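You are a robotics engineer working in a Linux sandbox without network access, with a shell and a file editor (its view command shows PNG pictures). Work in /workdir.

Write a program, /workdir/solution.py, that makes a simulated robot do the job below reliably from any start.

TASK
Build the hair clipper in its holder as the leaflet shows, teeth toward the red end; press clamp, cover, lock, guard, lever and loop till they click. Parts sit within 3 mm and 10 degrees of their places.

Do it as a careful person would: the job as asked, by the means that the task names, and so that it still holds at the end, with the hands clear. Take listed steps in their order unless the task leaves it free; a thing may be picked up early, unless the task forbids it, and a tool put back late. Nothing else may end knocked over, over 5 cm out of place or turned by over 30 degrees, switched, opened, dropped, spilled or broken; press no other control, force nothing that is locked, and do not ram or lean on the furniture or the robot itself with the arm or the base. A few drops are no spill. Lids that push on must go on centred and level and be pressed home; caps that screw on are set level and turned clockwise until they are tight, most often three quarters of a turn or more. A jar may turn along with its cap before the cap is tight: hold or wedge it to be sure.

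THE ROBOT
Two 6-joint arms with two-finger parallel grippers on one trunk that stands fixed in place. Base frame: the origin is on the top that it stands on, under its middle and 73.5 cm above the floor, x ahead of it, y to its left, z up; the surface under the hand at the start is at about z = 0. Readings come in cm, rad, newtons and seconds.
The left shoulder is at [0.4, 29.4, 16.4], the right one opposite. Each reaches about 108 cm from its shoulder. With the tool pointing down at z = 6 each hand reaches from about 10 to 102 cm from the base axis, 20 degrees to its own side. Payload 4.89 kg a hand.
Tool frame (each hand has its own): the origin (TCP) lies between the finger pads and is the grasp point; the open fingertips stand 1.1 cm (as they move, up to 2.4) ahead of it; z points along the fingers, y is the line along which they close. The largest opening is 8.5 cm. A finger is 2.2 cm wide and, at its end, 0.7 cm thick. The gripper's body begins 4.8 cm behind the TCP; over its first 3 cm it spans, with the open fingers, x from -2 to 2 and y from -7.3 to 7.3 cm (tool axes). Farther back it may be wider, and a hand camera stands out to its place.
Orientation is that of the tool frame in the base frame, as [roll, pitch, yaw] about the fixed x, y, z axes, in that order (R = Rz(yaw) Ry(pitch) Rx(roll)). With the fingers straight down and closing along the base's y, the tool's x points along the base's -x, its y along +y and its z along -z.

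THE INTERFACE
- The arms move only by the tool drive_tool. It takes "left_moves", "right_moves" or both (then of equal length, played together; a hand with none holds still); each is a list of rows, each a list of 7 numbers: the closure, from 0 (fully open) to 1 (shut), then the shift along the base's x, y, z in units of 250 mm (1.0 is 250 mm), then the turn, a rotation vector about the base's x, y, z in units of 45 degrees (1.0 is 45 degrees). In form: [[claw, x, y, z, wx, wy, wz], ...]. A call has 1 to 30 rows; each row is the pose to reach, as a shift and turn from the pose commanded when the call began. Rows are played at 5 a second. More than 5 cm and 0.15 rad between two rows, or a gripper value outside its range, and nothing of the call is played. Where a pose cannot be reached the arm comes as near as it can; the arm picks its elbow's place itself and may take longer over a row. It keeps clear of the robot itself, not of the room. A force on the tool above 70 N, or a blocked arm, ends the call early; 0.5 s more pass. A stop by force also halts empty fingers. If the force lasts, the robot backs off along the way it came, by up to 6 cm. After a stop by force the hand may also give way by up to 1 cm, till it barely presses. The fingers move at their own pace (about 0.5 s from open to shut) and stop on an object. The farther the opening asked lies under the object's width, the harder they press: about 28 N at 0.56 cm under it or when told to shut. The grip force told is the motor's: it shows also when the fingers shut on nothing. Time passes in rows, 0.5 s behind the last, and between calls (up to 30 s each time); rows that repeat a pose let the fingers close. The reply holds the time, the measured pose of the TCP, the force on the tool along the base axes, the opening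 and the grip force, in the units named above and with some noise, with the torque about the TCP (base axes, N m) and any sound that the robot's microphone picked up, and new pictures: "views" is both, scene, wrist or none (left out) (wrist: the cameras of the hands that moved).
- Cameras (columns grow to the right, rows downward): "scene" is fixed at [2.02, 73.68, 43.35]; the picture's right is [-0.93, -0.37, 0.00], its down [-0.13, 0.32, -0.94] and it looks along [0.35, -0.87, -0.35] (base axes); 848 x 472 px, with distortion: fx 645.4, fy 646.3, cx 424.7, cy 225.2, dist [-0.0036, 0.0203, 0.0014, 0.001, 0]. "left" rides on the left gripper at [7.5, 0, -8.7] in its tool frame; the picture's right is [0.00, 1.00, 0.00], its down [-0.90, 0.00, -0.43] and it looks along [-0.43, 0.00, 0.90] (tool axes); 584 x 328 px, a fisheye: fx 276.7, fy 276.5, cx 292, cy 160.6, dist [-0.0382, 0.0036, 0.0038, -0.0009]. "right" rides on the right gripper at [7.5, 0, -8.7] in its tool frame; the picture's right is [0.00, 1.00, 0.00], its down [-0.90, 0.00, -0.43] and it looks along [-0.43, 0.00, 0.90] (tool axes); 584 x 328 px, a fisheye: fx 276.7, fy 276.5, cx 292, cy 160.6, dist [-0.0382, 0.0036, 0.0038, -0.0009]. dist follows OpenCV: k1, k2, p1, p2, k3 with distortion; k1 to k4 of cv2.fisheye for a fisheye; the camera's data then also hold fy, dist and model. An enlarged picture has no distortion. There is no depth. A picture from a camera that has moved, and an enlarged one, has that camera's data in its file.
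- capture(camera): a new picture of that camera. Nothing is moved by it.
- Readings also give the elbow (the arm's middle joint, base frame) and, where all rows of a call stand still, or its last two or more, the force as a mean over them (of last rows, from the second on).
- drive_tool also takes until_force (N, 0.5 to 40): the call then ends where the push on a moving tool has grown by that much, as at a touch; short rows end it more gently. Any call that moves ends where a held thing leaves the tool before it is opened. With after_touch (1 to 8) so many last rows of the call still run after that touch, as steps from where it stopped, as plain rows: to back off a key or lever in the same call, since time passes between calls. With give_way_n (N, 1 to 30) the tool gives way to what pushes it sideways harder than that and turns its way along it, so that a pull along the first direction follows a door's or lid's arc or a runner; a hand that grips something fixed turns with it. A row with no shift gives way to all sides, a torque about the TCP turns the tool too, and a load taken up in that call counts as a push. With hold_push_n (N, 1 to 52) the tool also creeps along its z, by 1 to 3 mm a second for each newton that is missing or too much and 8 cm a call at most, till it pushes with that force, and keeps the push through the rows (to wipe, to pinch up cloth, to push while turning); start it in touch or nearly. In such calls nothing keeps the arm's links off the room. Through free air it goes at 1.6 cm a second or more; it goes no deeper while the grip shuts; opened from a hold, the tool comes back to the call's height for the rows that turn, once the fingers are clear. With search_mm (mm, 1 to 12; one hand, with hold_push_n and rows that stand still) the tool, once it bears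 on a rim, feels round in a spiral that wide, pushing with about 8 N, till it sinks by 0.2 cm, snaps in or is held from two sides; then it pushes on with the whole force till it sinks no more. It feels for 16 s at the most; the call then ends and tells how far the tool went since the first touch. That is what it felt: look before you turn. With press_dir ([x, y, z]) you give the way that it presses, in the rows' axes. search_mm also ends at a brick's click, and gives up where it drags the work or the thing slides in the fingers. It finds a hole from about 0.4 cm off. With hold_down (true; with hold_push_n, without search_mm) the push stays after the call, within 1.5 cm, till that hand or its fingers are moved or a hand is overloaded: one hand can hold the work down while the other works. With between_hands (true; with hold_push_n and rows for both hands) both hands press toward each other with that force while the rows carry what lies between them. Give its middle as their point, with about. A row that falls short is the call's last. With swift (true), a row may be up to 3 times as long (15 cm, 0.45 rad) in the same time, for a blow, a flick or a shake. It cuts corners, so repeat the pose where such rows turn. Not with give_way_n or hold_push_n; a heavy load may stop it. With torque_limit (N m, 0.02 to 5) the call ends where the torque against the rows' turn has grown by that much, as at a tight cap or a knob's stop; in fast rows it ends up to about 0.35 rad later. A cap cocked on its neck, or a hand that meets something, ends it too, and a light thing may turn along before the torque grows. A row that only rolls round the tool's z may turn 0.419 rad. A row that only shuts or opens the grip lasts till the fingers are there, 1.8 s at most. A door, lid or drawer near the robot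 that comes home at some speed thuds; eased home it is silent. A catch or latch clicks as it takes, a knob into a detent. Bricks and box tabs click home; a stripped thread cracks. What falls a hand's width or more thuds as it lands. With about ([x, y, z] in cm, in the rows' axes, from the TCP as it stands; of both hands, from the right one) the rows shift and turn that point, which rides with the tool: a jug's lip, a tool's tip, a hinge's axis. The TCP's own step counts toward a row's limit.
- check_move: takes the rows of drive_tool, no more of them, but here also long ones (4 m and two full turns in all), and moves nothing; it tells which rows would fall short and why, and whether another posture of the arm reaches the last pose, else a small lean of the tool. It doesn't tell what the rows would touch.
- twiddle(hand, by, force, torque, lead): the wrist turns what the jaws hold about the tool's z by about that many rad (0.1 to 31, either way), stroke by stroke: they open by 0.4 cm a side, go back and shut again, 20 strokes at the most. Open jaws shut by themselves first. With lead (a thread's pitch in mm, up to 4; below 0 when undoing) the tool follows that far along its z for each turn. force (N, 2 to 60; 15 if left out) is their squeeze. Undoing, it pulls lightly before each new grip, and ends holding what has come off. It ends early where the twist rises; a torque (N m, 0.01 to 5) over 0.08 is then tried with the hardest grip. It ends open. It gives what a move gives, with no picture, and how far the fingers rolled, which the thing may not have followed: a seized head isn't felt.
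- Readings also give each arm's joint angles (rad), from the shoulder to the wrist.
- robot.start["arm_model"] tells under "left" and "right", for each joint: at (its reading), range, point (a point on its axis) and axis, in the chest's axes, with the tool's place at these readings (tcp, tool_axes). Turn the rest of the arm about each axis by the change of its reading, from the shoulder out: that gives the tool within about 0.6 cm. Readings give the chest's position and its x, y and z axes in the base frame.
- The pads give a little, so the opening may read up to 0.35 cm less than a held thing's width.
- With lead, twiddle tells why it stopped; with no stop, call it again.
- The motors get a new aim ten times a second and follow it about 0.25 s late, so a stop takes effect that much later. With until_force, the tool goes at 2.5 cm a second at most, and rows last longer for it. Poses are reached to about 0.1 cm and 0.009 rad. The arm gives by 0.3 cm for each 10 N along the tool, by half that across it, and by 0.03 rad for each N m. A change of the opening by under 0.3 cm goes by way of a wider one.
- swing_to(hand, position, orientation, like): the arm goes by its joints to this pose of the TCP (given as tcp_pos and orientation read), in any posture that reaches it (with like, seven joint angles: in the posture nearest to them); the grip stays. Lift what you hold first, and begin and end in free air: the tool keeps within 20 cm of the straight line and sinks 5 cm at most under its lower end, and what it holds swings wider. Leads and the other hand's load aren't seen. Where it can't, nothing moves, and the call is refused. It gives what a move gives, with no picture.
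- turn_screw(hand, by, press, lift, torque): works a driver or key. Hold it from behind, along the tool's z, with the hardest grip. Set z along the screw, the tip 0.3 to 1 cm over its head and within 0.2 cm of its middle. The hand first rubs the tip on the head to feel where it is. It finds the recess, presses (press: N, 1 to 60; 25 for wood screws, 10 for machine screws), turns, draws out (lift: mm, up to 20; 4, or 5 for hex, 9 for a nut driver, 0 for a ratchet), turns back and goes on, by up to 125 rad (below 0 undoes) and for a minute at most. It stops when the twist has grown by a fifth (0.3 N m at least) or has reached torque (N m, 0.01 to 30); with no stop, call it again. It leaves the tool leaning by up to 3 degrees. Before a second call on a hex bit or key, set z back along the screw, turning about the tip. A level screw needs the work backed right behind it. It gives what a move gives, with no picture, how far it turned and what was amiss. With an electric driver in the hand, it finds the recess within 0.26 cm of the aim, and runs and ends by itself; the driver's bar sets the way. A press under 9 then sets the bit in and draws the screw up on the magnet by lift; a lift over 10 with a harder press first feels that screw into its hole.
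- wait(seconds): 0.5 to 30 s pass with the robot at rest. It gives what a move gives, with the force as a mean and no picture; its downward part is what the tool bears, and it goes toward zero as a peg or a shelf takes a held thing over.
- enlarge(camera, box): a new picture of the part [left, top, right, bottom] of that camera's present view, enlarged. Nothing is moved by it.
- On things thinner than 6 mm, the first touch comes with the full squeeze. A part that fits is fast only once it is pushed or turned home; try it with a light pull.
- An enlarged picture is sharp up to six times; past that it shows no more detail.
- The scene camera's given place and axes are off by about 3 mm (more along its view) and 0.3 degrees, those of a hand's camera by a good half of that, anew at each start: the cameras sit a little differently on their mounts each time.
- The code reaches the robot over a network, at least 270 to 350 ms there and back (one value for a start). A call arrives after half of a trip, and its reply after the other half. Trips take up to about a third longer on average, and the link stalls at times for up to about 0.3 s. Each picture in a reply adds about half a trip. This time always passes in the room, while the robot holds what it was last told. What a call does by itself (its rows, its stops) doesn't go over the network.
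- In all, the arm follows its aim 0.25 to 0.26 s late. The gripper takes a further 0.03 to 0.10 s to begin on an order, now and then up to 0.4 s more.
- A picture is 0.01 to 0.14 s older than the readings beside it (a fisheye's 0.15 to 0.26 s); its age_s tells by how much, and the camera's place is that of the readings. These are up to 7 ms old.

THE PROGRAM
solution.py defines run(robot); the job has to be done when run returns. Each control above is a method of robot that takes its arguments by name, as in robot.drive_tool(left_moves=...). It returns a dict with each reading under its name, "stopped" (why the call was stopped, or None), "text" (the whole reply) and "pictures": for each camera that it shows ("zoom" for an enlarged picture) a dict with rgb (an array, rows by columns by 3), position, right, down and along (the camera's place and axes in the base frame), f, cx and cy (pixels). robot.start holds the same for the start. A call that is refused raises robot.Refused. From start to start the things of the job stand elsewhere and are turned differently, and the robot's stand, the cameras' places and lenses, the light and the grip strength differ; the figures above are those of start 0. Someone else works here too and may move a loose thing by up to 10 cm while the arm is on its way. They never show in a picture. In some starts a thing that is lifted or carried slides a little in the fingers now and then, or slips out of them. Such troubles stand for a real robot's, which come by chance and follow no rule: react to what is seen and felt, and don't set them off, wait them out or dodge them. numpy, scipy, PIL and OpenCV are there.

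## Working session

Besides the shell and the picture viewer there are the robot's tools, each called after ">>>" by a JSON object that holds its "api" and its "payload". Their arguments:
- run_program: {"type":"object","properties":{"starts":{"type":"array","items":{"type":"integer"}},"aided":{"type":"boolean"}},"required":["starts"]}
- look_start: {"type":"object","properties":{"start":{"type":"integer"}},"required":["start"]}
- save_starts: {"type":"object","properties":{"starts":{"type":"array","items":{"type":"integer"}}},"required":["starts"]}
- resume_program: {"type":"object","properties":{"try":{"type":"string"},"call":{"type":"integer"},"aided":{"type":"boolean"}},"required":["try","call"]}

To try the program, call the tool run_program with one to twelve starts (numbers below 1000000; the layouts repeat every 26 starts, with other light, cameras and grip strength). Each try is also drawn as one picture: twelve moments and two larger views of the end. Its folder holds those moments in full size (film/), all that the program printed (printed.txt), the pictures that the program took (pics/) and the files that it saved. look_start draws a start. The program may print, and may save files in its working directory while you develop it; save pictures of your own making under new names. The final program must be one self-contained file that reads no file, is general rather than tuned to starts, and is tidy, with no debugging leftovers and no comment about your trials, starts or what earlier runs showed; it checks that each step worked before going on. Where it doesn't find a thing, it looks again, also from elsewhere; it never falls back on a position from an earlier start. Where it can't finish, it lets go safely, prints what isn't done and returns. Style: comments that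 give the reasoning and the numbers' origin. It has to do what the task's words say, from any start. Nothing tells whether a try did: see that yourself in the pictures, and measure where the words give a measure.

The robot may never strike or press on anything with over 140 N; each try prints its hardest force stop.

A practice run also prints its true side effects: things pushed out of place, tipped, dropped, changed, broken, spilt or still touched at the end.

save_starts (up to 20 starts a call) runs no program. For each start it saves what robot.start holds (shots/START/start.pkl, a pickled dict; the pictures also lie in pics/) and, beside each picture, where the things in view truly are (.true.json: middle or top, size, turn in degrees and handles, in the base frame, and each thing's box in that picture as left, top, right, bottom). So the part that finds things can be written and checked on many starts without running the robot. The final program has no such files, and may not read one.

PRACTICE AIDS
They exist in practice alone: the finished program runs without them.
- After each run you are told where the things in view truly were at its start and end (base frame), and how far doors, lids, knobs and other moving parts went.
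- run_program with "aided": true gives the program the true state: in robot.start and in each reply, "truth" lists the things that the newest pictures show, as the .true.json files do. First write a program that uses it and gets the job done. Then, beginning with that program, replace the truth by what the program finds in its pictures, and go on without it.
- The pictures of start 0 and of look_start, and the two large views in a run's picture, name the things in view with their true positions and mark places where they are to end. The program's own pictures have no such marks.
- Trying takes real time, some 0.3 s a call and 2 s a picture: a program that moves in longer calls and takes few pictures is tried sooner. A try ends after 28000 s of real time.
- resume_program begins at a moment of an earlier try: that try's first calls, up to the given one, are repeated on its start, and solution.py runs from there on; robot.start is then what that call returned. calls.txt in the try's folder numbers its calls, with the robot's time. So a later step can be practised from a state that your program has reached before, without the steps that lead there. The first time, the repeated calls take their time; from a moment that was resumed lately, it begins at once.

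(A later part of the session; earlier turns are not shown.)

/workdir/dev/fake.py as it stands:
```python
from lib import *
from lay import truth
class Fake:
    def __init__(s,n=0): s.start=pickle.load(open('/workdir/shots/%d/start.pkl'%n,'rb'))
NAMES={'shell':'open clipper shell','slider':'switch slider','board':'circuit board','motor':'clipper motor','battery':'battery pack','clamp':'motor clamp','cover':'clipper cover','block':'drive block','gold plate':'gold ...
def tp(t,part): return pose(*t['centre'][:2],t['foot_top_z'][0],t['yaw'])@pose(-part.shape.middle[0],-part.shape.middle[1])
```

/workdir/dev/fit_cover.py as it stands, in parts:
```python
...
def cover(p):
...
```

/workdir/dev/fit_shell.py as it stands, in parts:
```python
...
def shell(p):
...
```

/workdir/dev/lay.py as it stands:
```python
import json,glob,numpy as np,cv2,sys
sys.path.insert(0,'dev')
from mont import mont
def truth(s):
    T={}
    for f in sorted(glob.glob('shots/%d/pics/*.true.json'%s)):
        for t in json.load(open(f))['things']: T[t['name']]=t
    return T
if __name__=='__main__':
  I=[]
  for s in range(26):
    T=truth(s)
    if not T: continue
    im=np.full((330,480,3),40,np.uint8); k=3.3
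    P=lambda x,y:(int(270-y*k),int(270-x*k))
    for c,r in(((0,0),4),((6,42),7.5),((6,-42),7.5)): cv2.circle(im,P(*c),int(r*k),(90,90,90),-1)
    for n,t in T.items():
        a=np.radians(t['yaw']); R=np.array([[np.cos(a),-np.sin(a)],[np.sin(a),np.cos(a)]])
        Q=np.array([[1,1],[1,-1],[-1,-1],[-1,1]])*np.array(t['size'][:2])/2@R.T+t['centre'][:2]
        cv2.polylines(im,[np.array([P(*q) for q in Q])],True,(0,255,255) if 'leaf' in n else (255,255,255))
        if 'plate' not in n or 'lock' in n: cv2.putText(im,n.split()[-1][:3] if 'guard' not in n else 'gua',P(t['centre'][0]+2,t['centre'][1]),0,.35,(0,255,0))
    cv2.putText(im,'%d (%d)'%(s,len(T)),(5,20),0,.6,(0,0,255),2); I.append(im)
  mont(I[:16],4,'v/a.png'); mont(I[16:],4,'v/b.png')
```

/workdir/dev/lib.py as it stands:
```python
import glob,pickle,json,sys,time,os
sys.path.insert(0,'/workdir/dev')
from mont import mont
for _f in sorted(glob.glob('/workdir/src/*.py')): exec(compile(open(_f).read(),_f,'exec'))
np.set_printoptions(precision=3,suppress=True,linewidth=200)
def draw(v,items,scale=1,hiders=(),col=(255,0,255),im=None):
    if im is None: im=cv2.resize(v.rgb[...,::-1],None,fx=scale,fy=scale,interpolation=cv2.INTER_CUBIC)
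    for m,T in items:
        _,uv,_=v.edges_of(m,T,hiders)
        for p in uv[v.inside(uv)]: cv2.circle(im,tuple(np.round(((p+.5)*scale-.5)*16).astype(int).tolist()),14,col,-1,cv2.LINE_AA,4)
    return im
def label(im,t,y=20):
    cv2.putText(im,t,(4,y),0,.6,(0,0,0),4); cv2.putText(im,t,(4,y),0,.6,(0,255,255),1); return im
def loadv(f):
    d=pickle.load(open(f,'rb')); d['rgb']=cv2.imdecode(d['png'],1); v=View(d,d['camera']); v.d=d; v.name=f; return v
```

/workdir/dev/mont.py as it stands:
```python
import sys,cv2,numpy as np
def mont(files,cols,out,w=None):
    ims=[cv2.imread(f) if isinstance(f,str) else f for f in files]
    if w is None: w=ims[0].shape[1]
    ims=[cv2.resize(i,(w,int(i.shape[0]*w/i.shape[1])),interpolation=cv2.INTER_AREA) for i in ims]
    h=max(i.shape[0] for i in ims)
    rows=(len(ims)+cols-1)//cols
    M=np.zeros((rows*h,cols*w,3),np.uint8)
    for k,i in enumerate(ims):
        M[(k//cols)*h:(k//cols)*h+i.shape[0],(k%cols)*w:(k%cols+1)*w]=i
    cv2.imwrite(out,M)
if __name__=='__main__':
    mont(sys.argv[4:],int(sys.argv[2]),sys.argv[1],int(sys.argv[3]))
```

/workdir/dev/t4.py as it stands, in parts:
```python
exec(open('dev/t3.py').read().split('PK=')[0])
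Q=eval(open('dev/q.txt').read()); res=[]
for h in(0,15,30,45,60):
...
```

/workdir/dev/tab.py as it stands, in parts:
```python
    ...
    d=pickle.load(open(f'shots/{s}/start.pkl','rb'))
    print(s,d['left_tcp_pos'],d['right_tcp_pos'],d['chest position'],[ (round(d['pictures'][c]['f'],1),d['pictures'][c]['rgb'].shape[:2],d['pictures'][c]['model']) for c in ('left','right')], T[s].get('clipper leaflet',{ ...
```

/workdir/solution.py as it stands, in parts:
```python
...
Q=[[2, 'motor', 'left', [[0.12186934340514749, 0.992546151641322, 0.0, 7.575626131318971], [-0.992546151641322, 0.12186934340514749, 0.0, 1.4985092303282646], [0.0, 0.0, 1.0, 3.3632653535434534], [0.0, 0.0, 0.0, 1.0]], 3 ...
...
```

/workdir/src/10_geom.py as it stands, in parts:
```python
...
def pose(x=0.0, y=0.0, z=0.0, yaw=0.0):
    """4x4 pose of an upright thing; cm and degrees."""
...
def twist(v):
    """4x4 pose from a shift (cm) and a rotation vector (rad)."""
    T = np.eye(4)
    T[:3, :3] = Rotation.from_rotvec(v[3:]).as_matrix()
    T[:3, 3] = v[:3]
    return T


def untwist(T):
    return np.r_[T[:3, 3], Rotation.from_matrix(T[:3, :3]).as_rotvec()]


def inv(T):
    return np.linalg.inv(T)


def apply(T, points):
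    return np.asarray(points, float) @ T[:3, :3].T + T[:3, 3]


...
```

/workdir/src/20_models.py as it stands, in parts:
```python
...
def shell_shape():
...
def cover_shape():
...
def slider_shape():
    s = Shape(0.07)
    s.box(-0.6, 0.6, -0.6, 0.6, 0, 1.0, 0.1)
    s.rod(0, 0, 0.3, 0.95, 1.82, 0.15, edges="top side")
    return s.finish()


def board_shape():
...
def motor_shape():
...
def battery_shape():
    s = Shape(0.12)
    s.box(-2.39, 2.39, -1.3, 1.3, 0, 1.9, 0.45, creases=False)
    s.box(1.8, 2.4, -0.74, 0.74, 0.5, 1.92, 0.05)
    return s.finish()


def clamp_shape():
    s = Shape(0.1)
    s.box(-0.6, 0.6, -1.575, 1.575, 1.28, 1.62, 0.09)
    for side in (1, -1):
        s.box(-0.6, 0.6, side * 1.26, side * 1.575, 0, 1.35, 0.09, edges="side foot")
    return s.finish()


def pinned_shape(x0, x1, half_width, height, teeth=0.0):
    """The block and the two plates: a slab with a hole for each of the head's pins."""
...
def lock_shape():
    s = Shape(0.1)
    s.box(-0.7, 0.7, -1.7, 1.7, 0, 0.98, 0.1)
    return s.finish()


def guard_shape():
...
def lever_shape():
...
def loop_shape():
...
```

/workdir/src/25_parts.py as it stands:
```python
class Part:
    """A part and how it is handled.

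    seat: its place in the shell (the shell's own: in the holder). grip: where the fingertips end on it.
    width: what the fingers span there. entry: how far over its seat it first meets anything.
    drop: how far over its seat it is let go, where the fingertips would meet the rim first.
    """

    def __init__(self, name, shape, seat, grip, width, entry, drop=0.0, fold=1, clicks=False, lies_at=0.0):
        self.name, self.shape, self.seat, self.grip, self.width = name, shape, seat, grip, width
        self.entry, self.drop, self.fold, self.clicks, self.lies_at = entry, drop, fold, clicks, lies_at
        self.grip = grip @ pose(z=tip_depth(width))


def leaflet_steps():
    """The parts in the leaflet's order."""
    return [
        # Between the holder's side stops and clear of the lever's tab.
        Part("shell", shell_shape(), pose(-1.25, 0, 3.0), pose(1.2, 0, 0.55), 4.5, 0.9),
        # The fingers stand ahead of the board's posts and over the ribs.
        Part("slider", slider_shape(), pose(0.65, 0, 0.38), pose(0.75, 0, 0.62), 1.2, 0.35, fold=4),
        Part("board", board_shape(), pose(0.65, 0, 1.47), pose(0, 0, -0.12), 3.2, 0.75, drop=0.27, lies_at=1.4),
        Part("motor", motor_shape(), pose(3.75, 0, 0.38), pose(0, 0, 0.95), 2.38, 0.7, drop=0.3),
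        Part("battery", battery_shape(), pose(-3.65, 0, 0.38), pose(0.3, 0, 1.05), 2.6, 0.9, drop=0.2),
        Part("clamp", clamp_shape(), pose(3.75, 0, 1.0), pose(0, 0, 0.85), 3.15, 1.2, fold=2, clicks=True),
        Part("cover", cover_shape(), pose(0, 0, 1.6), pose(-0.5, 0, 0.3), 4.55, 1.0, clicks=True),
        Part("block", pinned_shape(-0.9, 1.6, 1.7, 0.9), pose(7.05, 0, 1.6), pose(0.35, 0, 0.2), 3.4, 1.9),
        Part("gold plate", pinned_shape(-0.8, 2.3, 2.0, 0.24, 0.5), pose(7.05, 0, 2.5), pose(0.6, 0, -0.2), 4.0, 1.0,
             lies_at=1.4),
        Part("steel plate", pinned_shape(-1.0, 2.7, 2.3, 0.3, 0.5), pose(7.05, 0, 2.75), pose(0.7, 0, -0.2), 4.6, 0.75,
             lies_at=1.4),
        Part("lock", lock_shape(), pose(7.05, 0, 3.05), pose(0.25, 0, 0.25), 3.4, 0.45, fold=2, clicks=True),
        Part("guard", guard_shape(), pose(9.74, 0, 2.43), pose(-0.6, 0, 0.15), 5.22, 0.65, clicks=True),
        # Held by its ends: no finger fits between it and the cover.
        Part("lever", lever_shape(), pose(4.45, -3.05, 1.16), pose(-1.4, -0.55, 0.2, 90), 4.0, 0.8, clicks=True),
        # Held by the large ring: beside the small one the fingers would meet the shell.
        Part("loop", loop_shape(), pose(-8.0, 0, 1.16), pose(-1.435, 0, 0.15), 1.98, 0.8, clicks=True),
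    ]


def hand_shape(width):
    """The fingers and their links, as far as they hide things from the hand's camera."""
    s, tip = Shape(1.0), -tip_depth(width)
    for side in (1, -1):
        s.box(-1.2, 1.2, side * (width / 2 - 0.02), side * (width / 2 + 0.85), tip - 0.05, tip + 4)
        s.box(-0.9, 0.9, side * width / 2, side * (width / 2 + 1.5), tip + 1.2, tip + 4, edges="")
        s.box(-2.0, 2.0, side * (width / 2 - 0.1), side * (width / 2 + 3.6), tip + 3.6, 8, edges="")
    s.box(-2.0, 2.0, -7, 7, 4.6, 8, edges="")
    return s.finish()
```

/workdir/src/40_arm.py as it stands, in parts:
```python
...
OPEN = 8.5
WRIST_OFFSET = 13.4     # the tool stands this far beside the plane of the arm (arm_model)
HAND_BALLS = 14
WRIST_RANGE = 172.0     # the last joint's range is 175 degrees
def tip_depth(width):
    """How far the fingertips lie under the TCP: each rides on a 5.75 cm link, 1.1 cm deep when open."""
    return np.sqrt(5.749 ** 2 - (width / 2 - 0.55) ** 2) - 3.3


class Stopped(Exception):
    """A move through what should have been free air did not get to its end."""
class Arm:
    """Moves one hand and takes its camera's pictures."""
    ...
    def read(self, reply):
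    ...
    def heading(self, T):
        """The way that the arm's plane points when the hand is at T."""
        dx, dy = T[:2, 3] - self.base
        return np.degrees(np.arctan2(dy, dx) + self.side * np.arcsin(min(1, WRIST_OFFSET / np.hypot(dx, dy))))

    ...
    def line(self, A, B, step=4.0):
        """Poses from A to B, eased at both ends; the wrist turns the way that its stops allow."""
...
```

View /workdir/v/c.png

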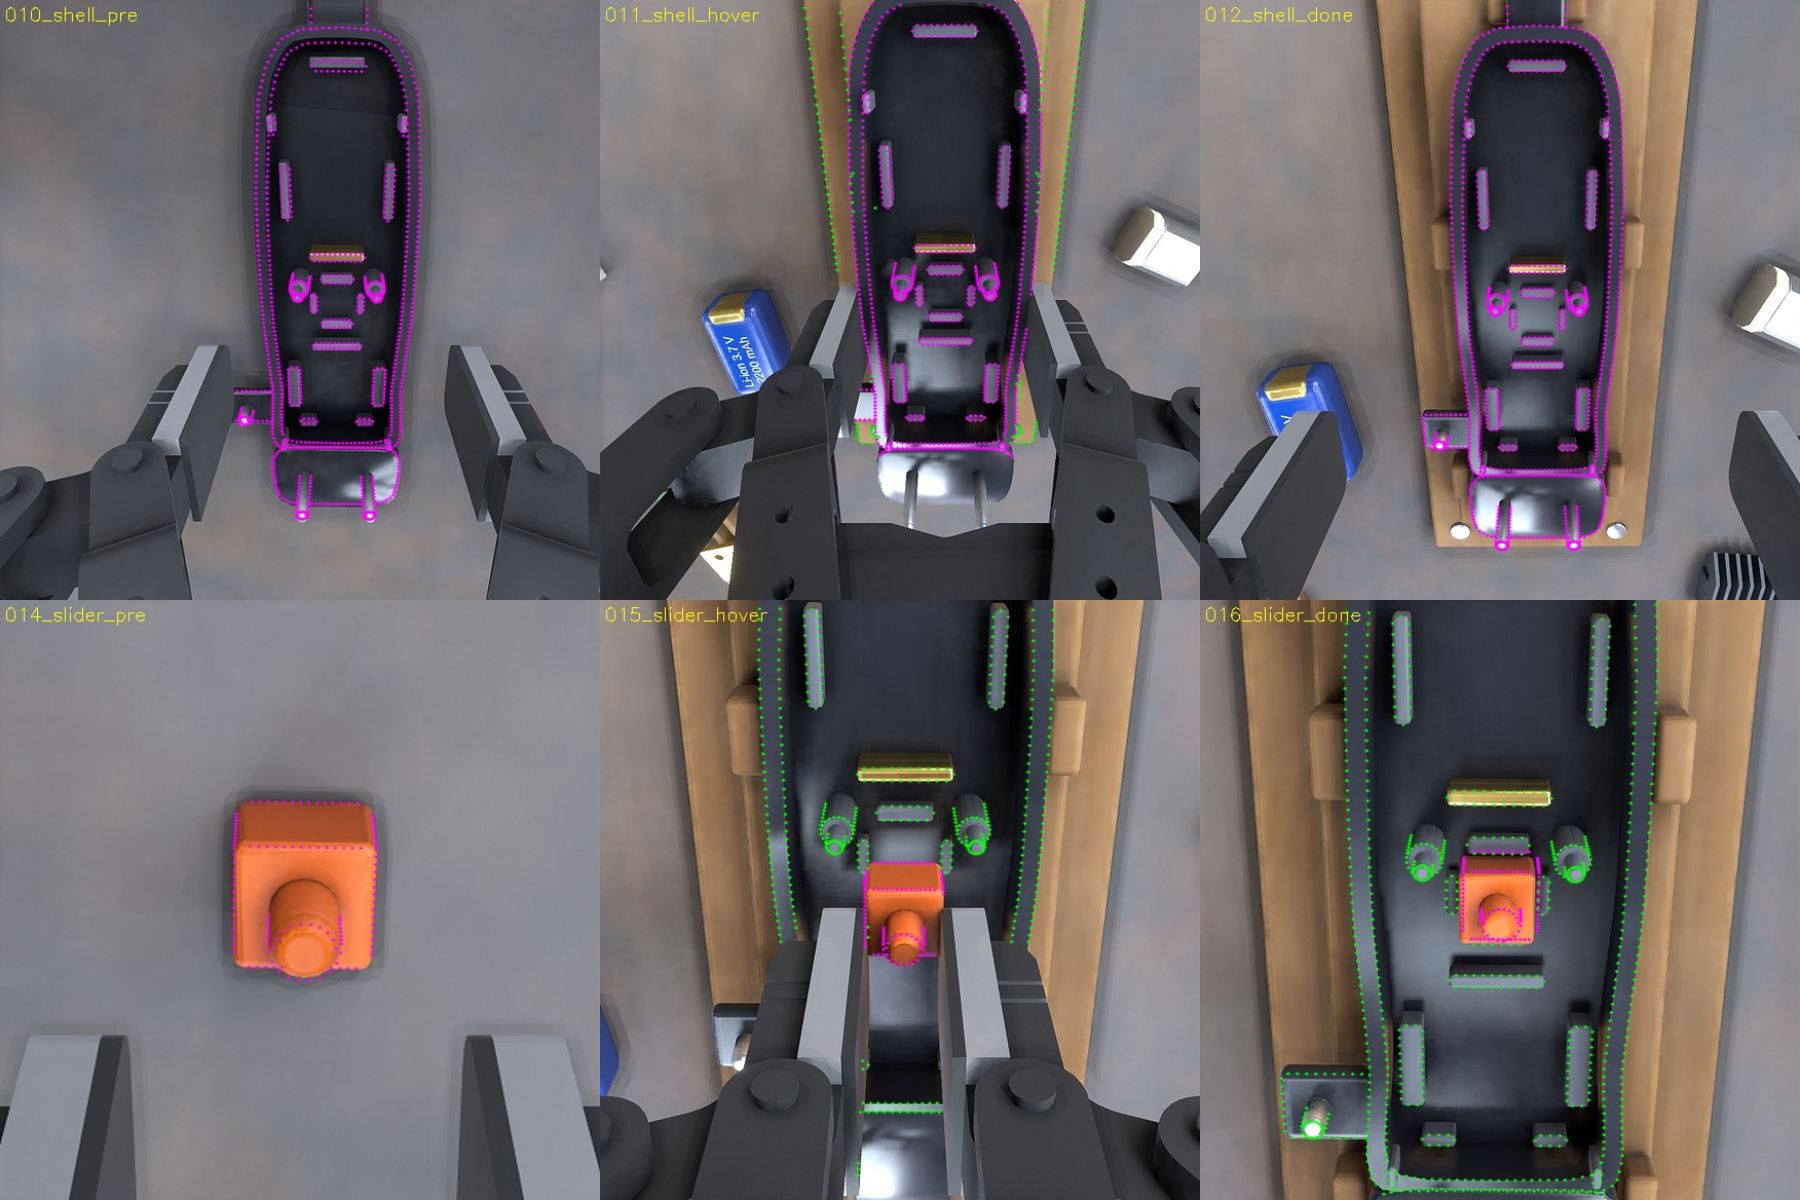

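```bash
cd /workdir && python3 - <<'E'
import sys; sys.path.insert(0,'dev')
from lib import *
I=[]
for s in range(26):
    f='shots/%d/pics/000_scene.png'%s
    if os.path.exists(f): I.append(label(cv2.imread(f),str(s)))
mont(I,5,'v/a.png',390)
E
ls shots/3/pics; cat runs/012_start0/calls.txt | head -20 | cut -c1-200
```

```text
000_left.json
000_left.png
000_left.true.json
000_right.json
000_right.png
000_right.true.json
000_scene.json
000_scene.png
000_scene.true.json
1 3.7 s drive_tool
2 7.2 s drive_tool
3 10.8 s drive_tool
4 11.2 s enlarge
5 15.6 s drive_tool
6 16.0 s enlarge
7 22.8 s drive_tool
8 23.1 s enlarge
9 27.4 s drive_tool
10 27.8 s enlarge
11 34.8 s drive_tool
12 39.2 s drive_tool
13 39.6 s enlarge
14 44.0 s drive_tool
15 44.4 s enlarge
16 51.2 s drive_tool
17 51.5 s enlarge
18 58.7 s drive_tool
19 61.6 s drive_tool
20 61.9 s enlarge
```

View /workdir/v/a.png

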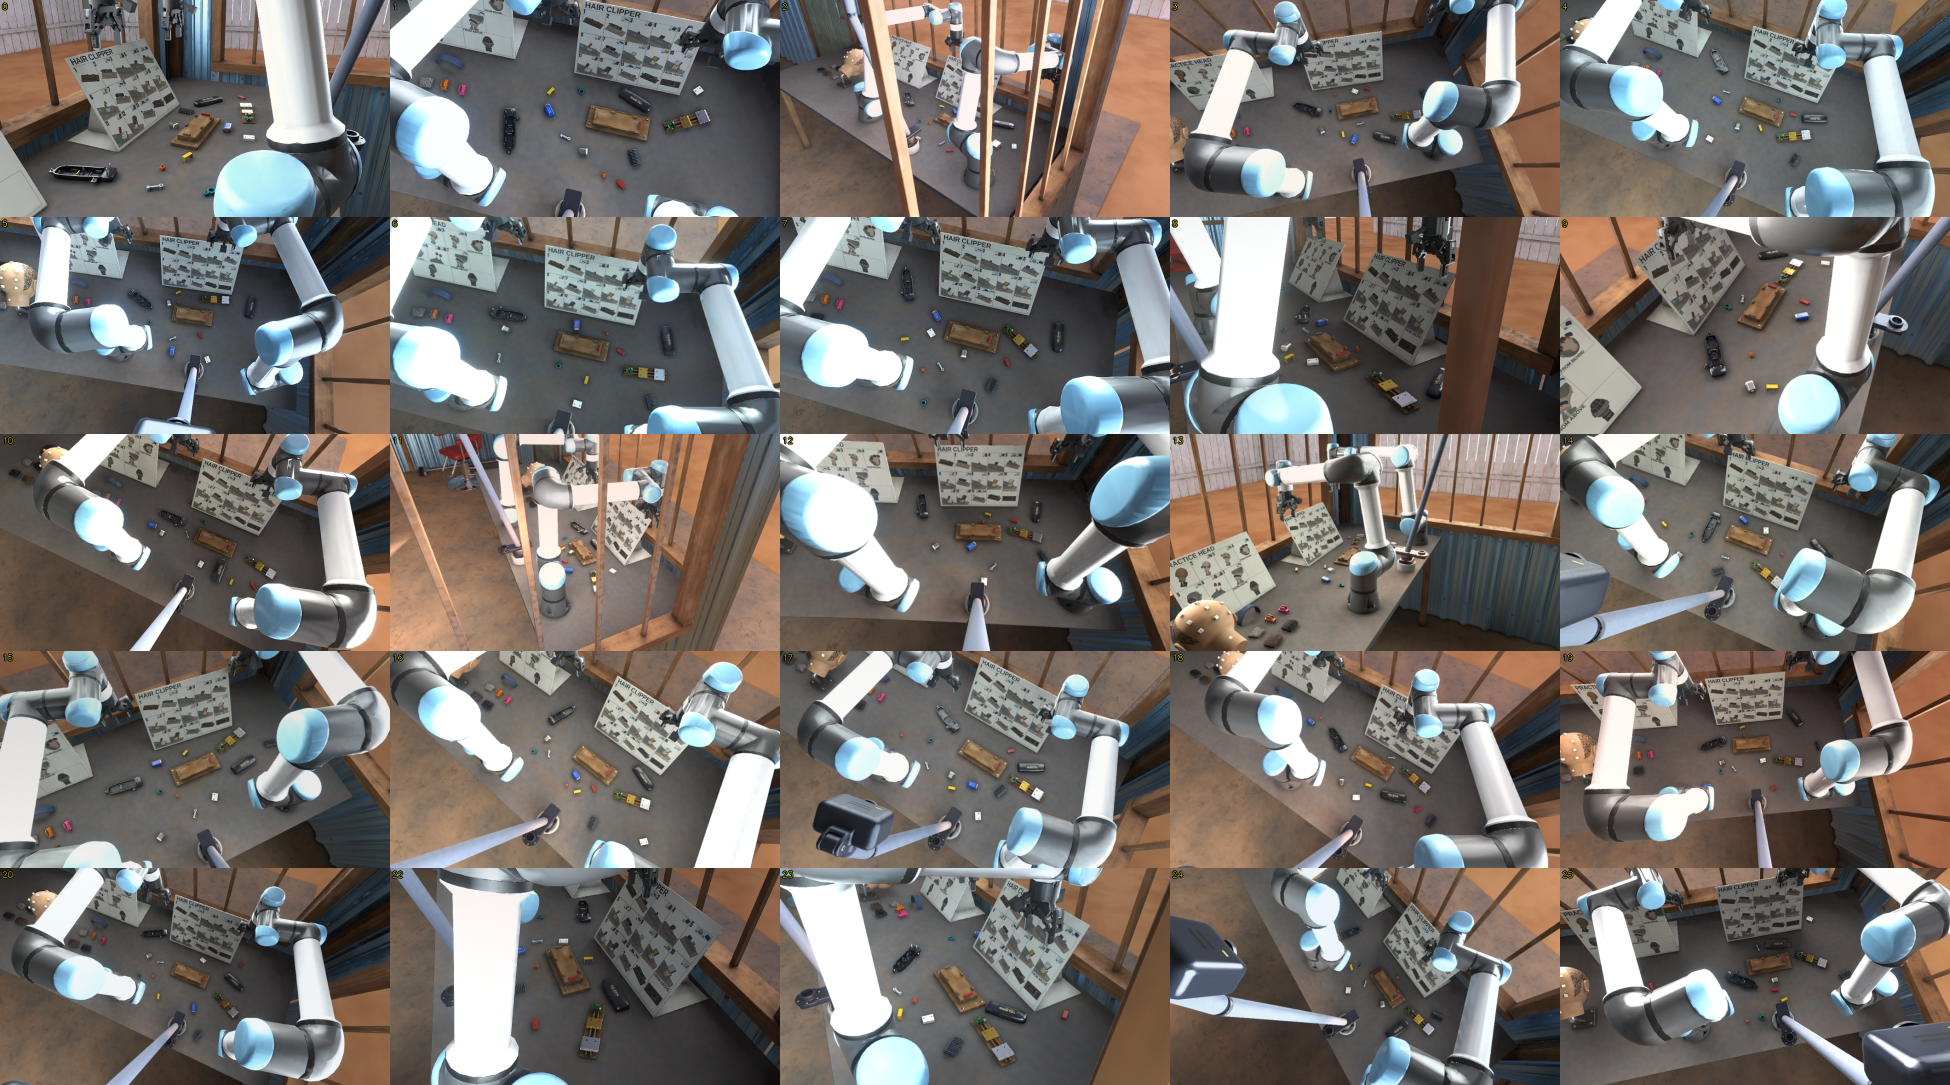

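```bash
cd /workdir && cat > src/50_room.py <<'E'
# ---------------------------------------------------------------- keeping clear

LEAFLET_SECTION = [(-9.65, 0), (9.65, 0), (5.65, 26.5)]     # its stand from the side, (y, z)
LEAFLET_HALF_WIDTH = 21.0
PEDESTAL = np.array([(0, 0, z, 5.0) for z in (2, 6, 10, 14)] + [(-1, 0, z, 3.0) for z in range(18, 60, 5)])
BUILT_HEIGHT = 7.2      # of the holder with the whole clipper in it
CARRY_HEIGHT = 8.5      # of the lowest thing that moves with the hand
WORK_WIDTH = 63.0       # the table ends at a wall, a good 5 cm farther out


def gap_between(balls, others):
    return (np.linalg.norm(balls[:, None, :3] - others[:, :3], axis=2) - balls[:, 3:] - others[:, 3]).min()


def gap_to(balls, T, ends, section):
    """Least gap from balls to a counter-clockwise convex section (y, z), drawn out along x between the ends."""
    p = apply(inv(T), balls[:, :3])
    side = np.roll(section, -1, 0) - np.array(section)
    q = p[:, None, 1:] - section
    foot = np.clip((q * side).sum(2) / (side ** 2).sum(1), 0, 1)[..., None] * side
    across = np.linalg.norm(q - foot, axis=2).min(1)
    across[(side[:, 0] * q[..., 1] > side[:, 1] * q[..., 0]).all(1)] *= -1
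    along = np.maximum(ends[0] - p[:, 0], p[:, 0] - ends[1])
    distance = np.where((across > 0) & (along > 0), np.hypot(across, along), np.maximum(across, along))
    return (distance - balls[:, 3]).min()


def gap_to_box(balls, T, low, high):
    return gap_to(balls, T, (low[0], high[0]),
                  [(low[1], low[2]), (high[1], low[2]), (high[1], high[2]), (low[1], high[2])])


class Room:
    """What a moving arm has to keep clear of; the robot itself guards only against its own body."""

    def __init__(self, arms):
        self.arms = arms
        self.leaflets = []

    def rest_pose(self, arm):
        """High up and turned inward, which swings the shoulder's motor back and out of the other hand's way."""
        return pose(*arm.base, 0, -arm.side * 45) @ pose(26, -arm.side * WRIST_OFFSET, 60)

    def clearance(self, arm, T, opening, load=None, other_at=None):
        """The room to spare (cm) with the hand at T and the other at rest; below zero it must not go there."""
        balls = arm.balls(T, opening)
        if balls is None or abs(arm.wrist(T)) > WRIST_RANGE:
            return -10.0
        hand, own = balls[:HAND_BALLS], balls[-12:]
        if load is not None:
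            balls = np.vstack([balls, np.c_[apply(T, load), np.full(len(load), 0.5)]])
        other = self.arms[arm is self.arms[0]]
        others = other.balls(self.rest_pose(other) if other_at is None else other_at, OPEN)
        # The margins toward the robot's own parts are those at which check_move begins to object.
        gaps = [gap_between(balls, others) - 2.0, gap_between(balls, PEDESTAL), gap_between(hand, own) - 2.0,
                (hand[:6, 2] - hand[:6, 3]).min() - 1.5, WORK_WIDTH - (np.abs(hand[:, 1]) + hand[:, 3]).max()]
        gaps += [gap_to(balls, leaflet, (-LEAFLET_HALF_WIDTH, LEAFLET_HALF_WIDTH), LEAFLET_SECTION) - 0.7
                 for leaflet in self.leaflets]
        return min(gaps)

    def route(self, arm, goal, load=None):
        """Poses that lead to the goal: back along the fingers, across over everything low, and in again."""
        start, other = arm.aim, self.arms[arm is self.arms[0]]
        lowest = np.vstack([[(x, y, -2.5) for x in (-1.1, 1.1) for y in (-5, 5)]] + ([] if load is None else [load]))

        def backed_off(T, height):
            return T @ pose(z=max(0, height - apply(T, lowest)[:, 2].min()) / T[2, 2])

        def spare(T):
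            return self.clearance(arm, T, arm.opening, load, other.aim)

        def passable(stops):
            return all(spare(T) >= need for A, B in zip(stops, stops[1:]) for T in arm.line(A, B, 3.0))
        need = min(1.0, spare(start) - 0.3, spare(goal) - 0.3)
        if np.linalg.norm(np.cross(goal[:3, 3] - start[:3, 3], goal[:3, 2])) < 1.0 and \
                np.linalg.norm(untwist(inv(start) @ goal)[3:]) < 0.2:
            return [goal]
        ways = []
        for height in (CARRY_HEIGHT, 15, 30):
            A, B = backed_off(start, height), backed_off(goal, height)
            ways.append([start, A, B, goal])
            for x, y, wrist in np.ndindex(3, 5, 2):
                via = pose(20 + 10 * x, 12 * y - 24, min(A[2, 3], B[2, 3]))
                ways.append([start, A, via @ pose(yaw=arm.heading(via) + arm.wrist((A, B)[wrist])), B, goal])
        ways.sort(key=lambda way: len(way) + sum(np.linalg.norm((A - B)[:3, 3]) for A, B in zip(way, way[1:])))
        for way in ways:
            if passable(way):
                return way[1:]
        raise Stopped(f"the {arm.name} hand has no free way")
E
python3 - <<'E'
import re
p='/workdir/src/25_parts.py'; s=open(p).read()
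a=s.index('class Part:'); b=s.index('def hand_shape')
new='''class Part:
    """A part and how it is handled.

    seat: its place in the shell (the shell's own: in the holder). grip: where the fingertips end on it, and
    what they span there. cross: the same for a second grip, to move it out of a tight spot.
    entry: how far over its seat it first meets anything. drop: how far over its seat it is let go, where the
    fingertips would meet the rim first. fold: in how many turns it looks the same.
    """

    def __init__(self, name, shape, seat, grip, cross, entry, drop=0.0, fold=1, clicks=False, on_rest=False):
        self.name, self.shape, self.seat, self.grip, self.cross = name, shape, seat, grip, cross
        self.entry, self.drop, self.fold, self.clicks, self.on_rest = entry, drop, fold, clicks, on_rest
        self.low, self.high = shape.hull.min(0), shape.hull.max(0)
        self.box = self.low + (self.high - self.low) * np.array(list(np.ndindex(5, 2, 2))) / [4, 1, 1]


def leaflet_steps():
    """The parts in the leaflet's order."""
    return [
        # Between the holder's side stops and clear of the lever's tab.
        Part("shell", shell_shape(), pose(-1.25, 0, 3.0), (pose(1.2, 0, 0.55), 4.5), (pose(-2, 0, 0.3), 4.5), 0.9),
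        # The fingers stand ahead of the board's posts and over the ribs.
        Part("slider", slider_shape(), pose(0.65, 0, 0.38), (pose(0.75, 0, 0.62), 1.2), (pose(0, 0, 0.2), 1.2), 0.35,
             fold=4),
        Part("board", board_shape(), pose(0.65, 0, 1.47), (pose(0, 0, -0.12), 3.2), (pose(0, 0, 0.03, 90), 2.6), 0.75,
             drop=0.27, on_rest=True),
        Part("motor", motor_shape(), pose(3.75, 0, 0.38), (pose(0, 0, 0.95), 2.38), (pose(0.2, 0, 0.3, 90), 3.18), 0.7,
             drop=0.3),
        Part("battery", battery_shape(), pose(-3.65, 0, 0.38), (pose(0.3, 0, 1.05), 2.6), (pose(0, 0, 0.3, 90), 4.8),
             0.9, drop=0.2),
        Part("clamp", clamp_shape(), pose(3.75, 0, 1.0), (pose(0, 0, 0.85), 3.15), (pose(0, 0, 0.5, 90), 1.2), 1.2,
             fold=2, clicks=True),
        Part("cover", cover_shape(), pose(0, 0, 1.6), (pose(-0.5, 0, 0.3), 4.55), (pose(-2, 0, 0.2), 4.55), 1.0,
             clicks=True),
        Part("block", pinned_shape(-0.9, 1.6, 1.7, 0.9), pose(7.05, 0, 1.6), (pose(0.35, 0, 0.2), 3.4),
             (pose(0.35, 0, 0.15, 90), 2.5), 1.9),
        Part("gold plate", pinned_shape(-0.8, 2.3, 2.0, 0.24, 0.5), pose(7.05, 0, 2.5), (pose(0.6, 0, -0.2), 4.0),
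             (pose(1.0, 0, 0.03, 90), 3.6), 1.0, on_rest=True),
        Part("steel plate", pinned_shape(-1.0, 2.7, 2.3, 0.3, 0.5), pose(7.05, 0, 2.75), (pose(0.7, 0, -0.2), 4.6),
             (pose(1.1, 0, 0.03, 90), 4.2), 0.75, on_rest=True),
        Part("lock", lock_shape(), pose(7.05, 0, 3.05), (pose(0.25, 0, 0.25), 3.4), (pose(0, 0, 0.15, 90), 1.4), 0.45,
             fold=2, clicks=True),
        Part("guard", guard_shape(), pose(9.74, 0, 2.43), (pose(-0.6, 0, 0.15), 5.22), (pose(0, 0, 0.2, 90), 3.5), 0.65,
             clicks=True),
        # Held by its ends: no finger fits between it and the cover.
        Part("lever", lever_shape(), pose(4.45, -3.05, 1.16), (pose(-1.4, -0.55, 0.2, 90), 4.0),
             (pose(-1.6, -0.1, 0.15), 0.6), 0.8, clicks=True),
        # Held by the large ring: beside the small one the fingers would meet the shell.
        Part("loop", loop_shape(), pose(-8.0, 0, 1.16), (pose(-1.435, 0, 0.15), 1.98), (pose(-0.92, 0, 0.15, 90), 3.0),
             0.8, clicks=True),
    ]


'''
open(p,'w').write(s[:a]+new+s[b:])
E
cat > src/60_holds.py <<'E'
# ---------------------------------------------------------------- choosing a hold

SPARE_OPENING = 1.2     # the fingers come down this much wider than the part
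LOOK_HEIGHT = 10.0      # over the grip: from there the camera has the part near the middle of its picture


class Hold:
    """A way to take a part. turn: by how much it is taken as turned, where that looks the same. Only the
    part's own grip, upright, is direct: with any other it is first moved to a better spot."""

    def __init__(self, part, arm, turn, crosswise, flip, lean):
        self.part, self.arm, self.turn, self.lean = part, arm, pose(yaw=turn), lean
        tips, self.width = part.cross if crosswise else part.grip
        self.tips = tips @ pose(yaw=flip)
        self.key = (arm.name, crosswise, (turn + flip) % 360, lean)
        self.direct = not crosswise and not lean
        # Unflipped, the camera looks from the tail, with most of the shell in sight.
        self.cost = (flip > 0) if self.direct else 20 + crosswise + abs(lean) / 5

    def grip(self, place):
        """The hand in the frame of the part at place, with the fingertips' lower corners clear of the table."""
        lean = np.radians(self.lean)
        lift = max(0, 0.03 + 1.1 * abs(np.sin(lean)) - place[2, 3] - self.tips[2, 3])
        return self.tips @ twist([0, 0, lift, 0, lean, 0]) @ pose(z=tip_depth(self.width))

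    def hand(self, place):
        return place @ self.turn @ self.grip(place)


def holds_of(part, arms):
    return [Hold(part, arm, 360 * k // part.fold, crosswise, flip, lean)
            for arm in arms for k in range(part.fold) for crosswise in (False, True) for flip in (0, 180)
            for lean in (0, 15, -15, 30, -30, 45, -45)]


def trouble_with(hold, place, room, boxes, seat):
    """What counts against a hold, from 0 up; infinite where the arm can't do it. boxes: what stands around."""
    arm, hand, opening = hold.arm, hold.hand(place), hold.width + SPARE_OPENING
    spare = min(room.clearance(arm, hand @ pose(z=z), opening) for z in (0, 5, LOOK_HEIGHT))
    if hold.direct:
        spare = min(spare, room.clearance(arm, seat @ hold.grip(place), opening))
    balls = arm.balls(hand, opening)
    if spare < 0:
        return np.inf
    crowded = min((gap_to_box(balls[:HAND_BALLS], *box) for box in boxes), default=1.0)
    return 2 * max(0, 2 - spare) + 60 * max(0, 0.3 - crowded)


def best_hold(holds, place, room, boxes, seat, arm_at_work):
    best, least = None, np.inf
    for cost, _, hold in sorted((hold.cost + 2 * (hold.arm is not arm_at_work), k, hold) for k, hold in enumerate(holds)):
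        if cost < least:
            cost += trouble_with(hold, place, room, boxes, seat)
            if cost < least:
                best, least = hold, cost
    return best
E
cat > dev/t5.py <<'E'
import sys;sys.path.insert(0,'dev')
from fake import *
r=Fake(); arms=L,R=Arm(r,'left'),Arm(r,'right'); parts=leaflet_steps(); room=Room(arms); Q=[]
for s in range(26):
    T=truth(s)
    if not T: continue
    room.leaflets=[pose(*t['centre'][:2],0,t['yaw']) for n,t in T.items() if 'leaflet' in n]
    lf=T['clipper leaflet']; H=pose(lf['centre'][0]-26,lf['centre'][1],0,-90); cur=L; out=[]; t0=time.time()
    for i,p in enumerate(parts):
        if NAMES[p.name] not in T: continue
        P=tp(T[NAMES[p.name]],p)
        boxes=[(tp(T[NAMES[q.name]],q),q.low,q.high) for q in parts[i+1:] if NAMES[q.name] in T]
        seat=H@parts[0].seat@(p.seat if i else np.eye(4))
        h=best_hold(holds_of(p,arms),P,room,boxes,seat,cur)
        if h is None: out.append('\n   NONE %s %s'%(p.name,P[:2,3].round())); continue
        tr=trouble_with(h,P,room,boxes,seat); cur=h.arm
        if not h.direct or tr>3.5: out.append('\n   %s %s %s tr %.1f'%(p.name,P[:2,3].round(),h.key,tr))
        if not h.direct or tr>0: Q.append((s,p.name,h.arm.name,h.hand(P).round(4).tolist(),h.width+1.2,h.key))
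    print(s,'%.1fs'%(time.time()-t0),*out)
open('dev/q.txt','w').write(repr(Q)); print(len(Q))
E
python3 dev/t5.py
```

```text
0 0.2s 
   lock [ 30. -48.] ('left', False, 0, -15) tr 0.0
1 0.2s
2 0.4s 
   motor [8. 1.] ('left', True, 180, -15) tr 1.2 
   guard [ 20. -34.] ('left', False, 0, 0) tr 3.7
3 0.3s
4 0.2s
5 0.4s 
   block [ 7. -6.] ('right', False, 180, 0) tr 3.7 
   steel plate [ 42. -11.] ('right', False, 0, 0) tr 3.9 
   guard [ 20. -36.] ('left', False, 0, -15) tr 0.0
6 0.3s 
   guard [ 19. -32.] ('left', False, 0, 0) tr 3.6
7 0.2s
8 0.2s
9 0.1s
10 0.3s 
   slider [47. 19.] ('left', False, 0, 0) tr 3.7 
   lock [ 16. -32.] ('left', True, 180, 0) tr 2.3 
   guard [ 18. -39.] ('left', False, 180, -30) tr 0.8
11 0.1s
12 0.1s 
   block [10. -3.] ('left', True, 180, 0) tr 1.5
13 0.1s 
   clamp [52. 29.] ('left', False, 0, 0) tr 3.8
14 0.2s 
   motor [10. 29.] ('right', True, 180, -15) tr 3.9 
   clamp [21. 44.] ('right', False, 180, -15) tr 3.0
15 0.1s
16 0.1s 
   block [ 20. -38.] ('left', False, 180, -15) tr 1.1
17 0.2s 
   slider [23. 45.] ('left', False, 0, -30) tr 0.0
18 0.2s 
   loop [17. 43.] ('right', False, 0, -30) tr 3.5
19 0.2s 
   battery [12. 29.] ('right', False, 180, -15) tr 0.0
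20 0.3s 
   loop [18. 35.] ('right', True, 0, -15) tr 0.2
22 0.2s 
   loop [25. 45.] ('right', False, 0, 15) tr 2.0
23 0.3s 
   lock [ 58. -31.] ('right', False, 180, -15) tr 0.6
24 0.2s 
   shell [30. 48.] ('left', True, 0, 0) tr 0.0
25 0.4s 
   battery [19. 39.] ('right', True, 180, -15) tr 3.3 
   block [ 52. -28.] ('right', True, 180, 0) tr 1.2 
   guard [ 17. -37.] ('left', False, 180, -30) tr 1.4
67
```

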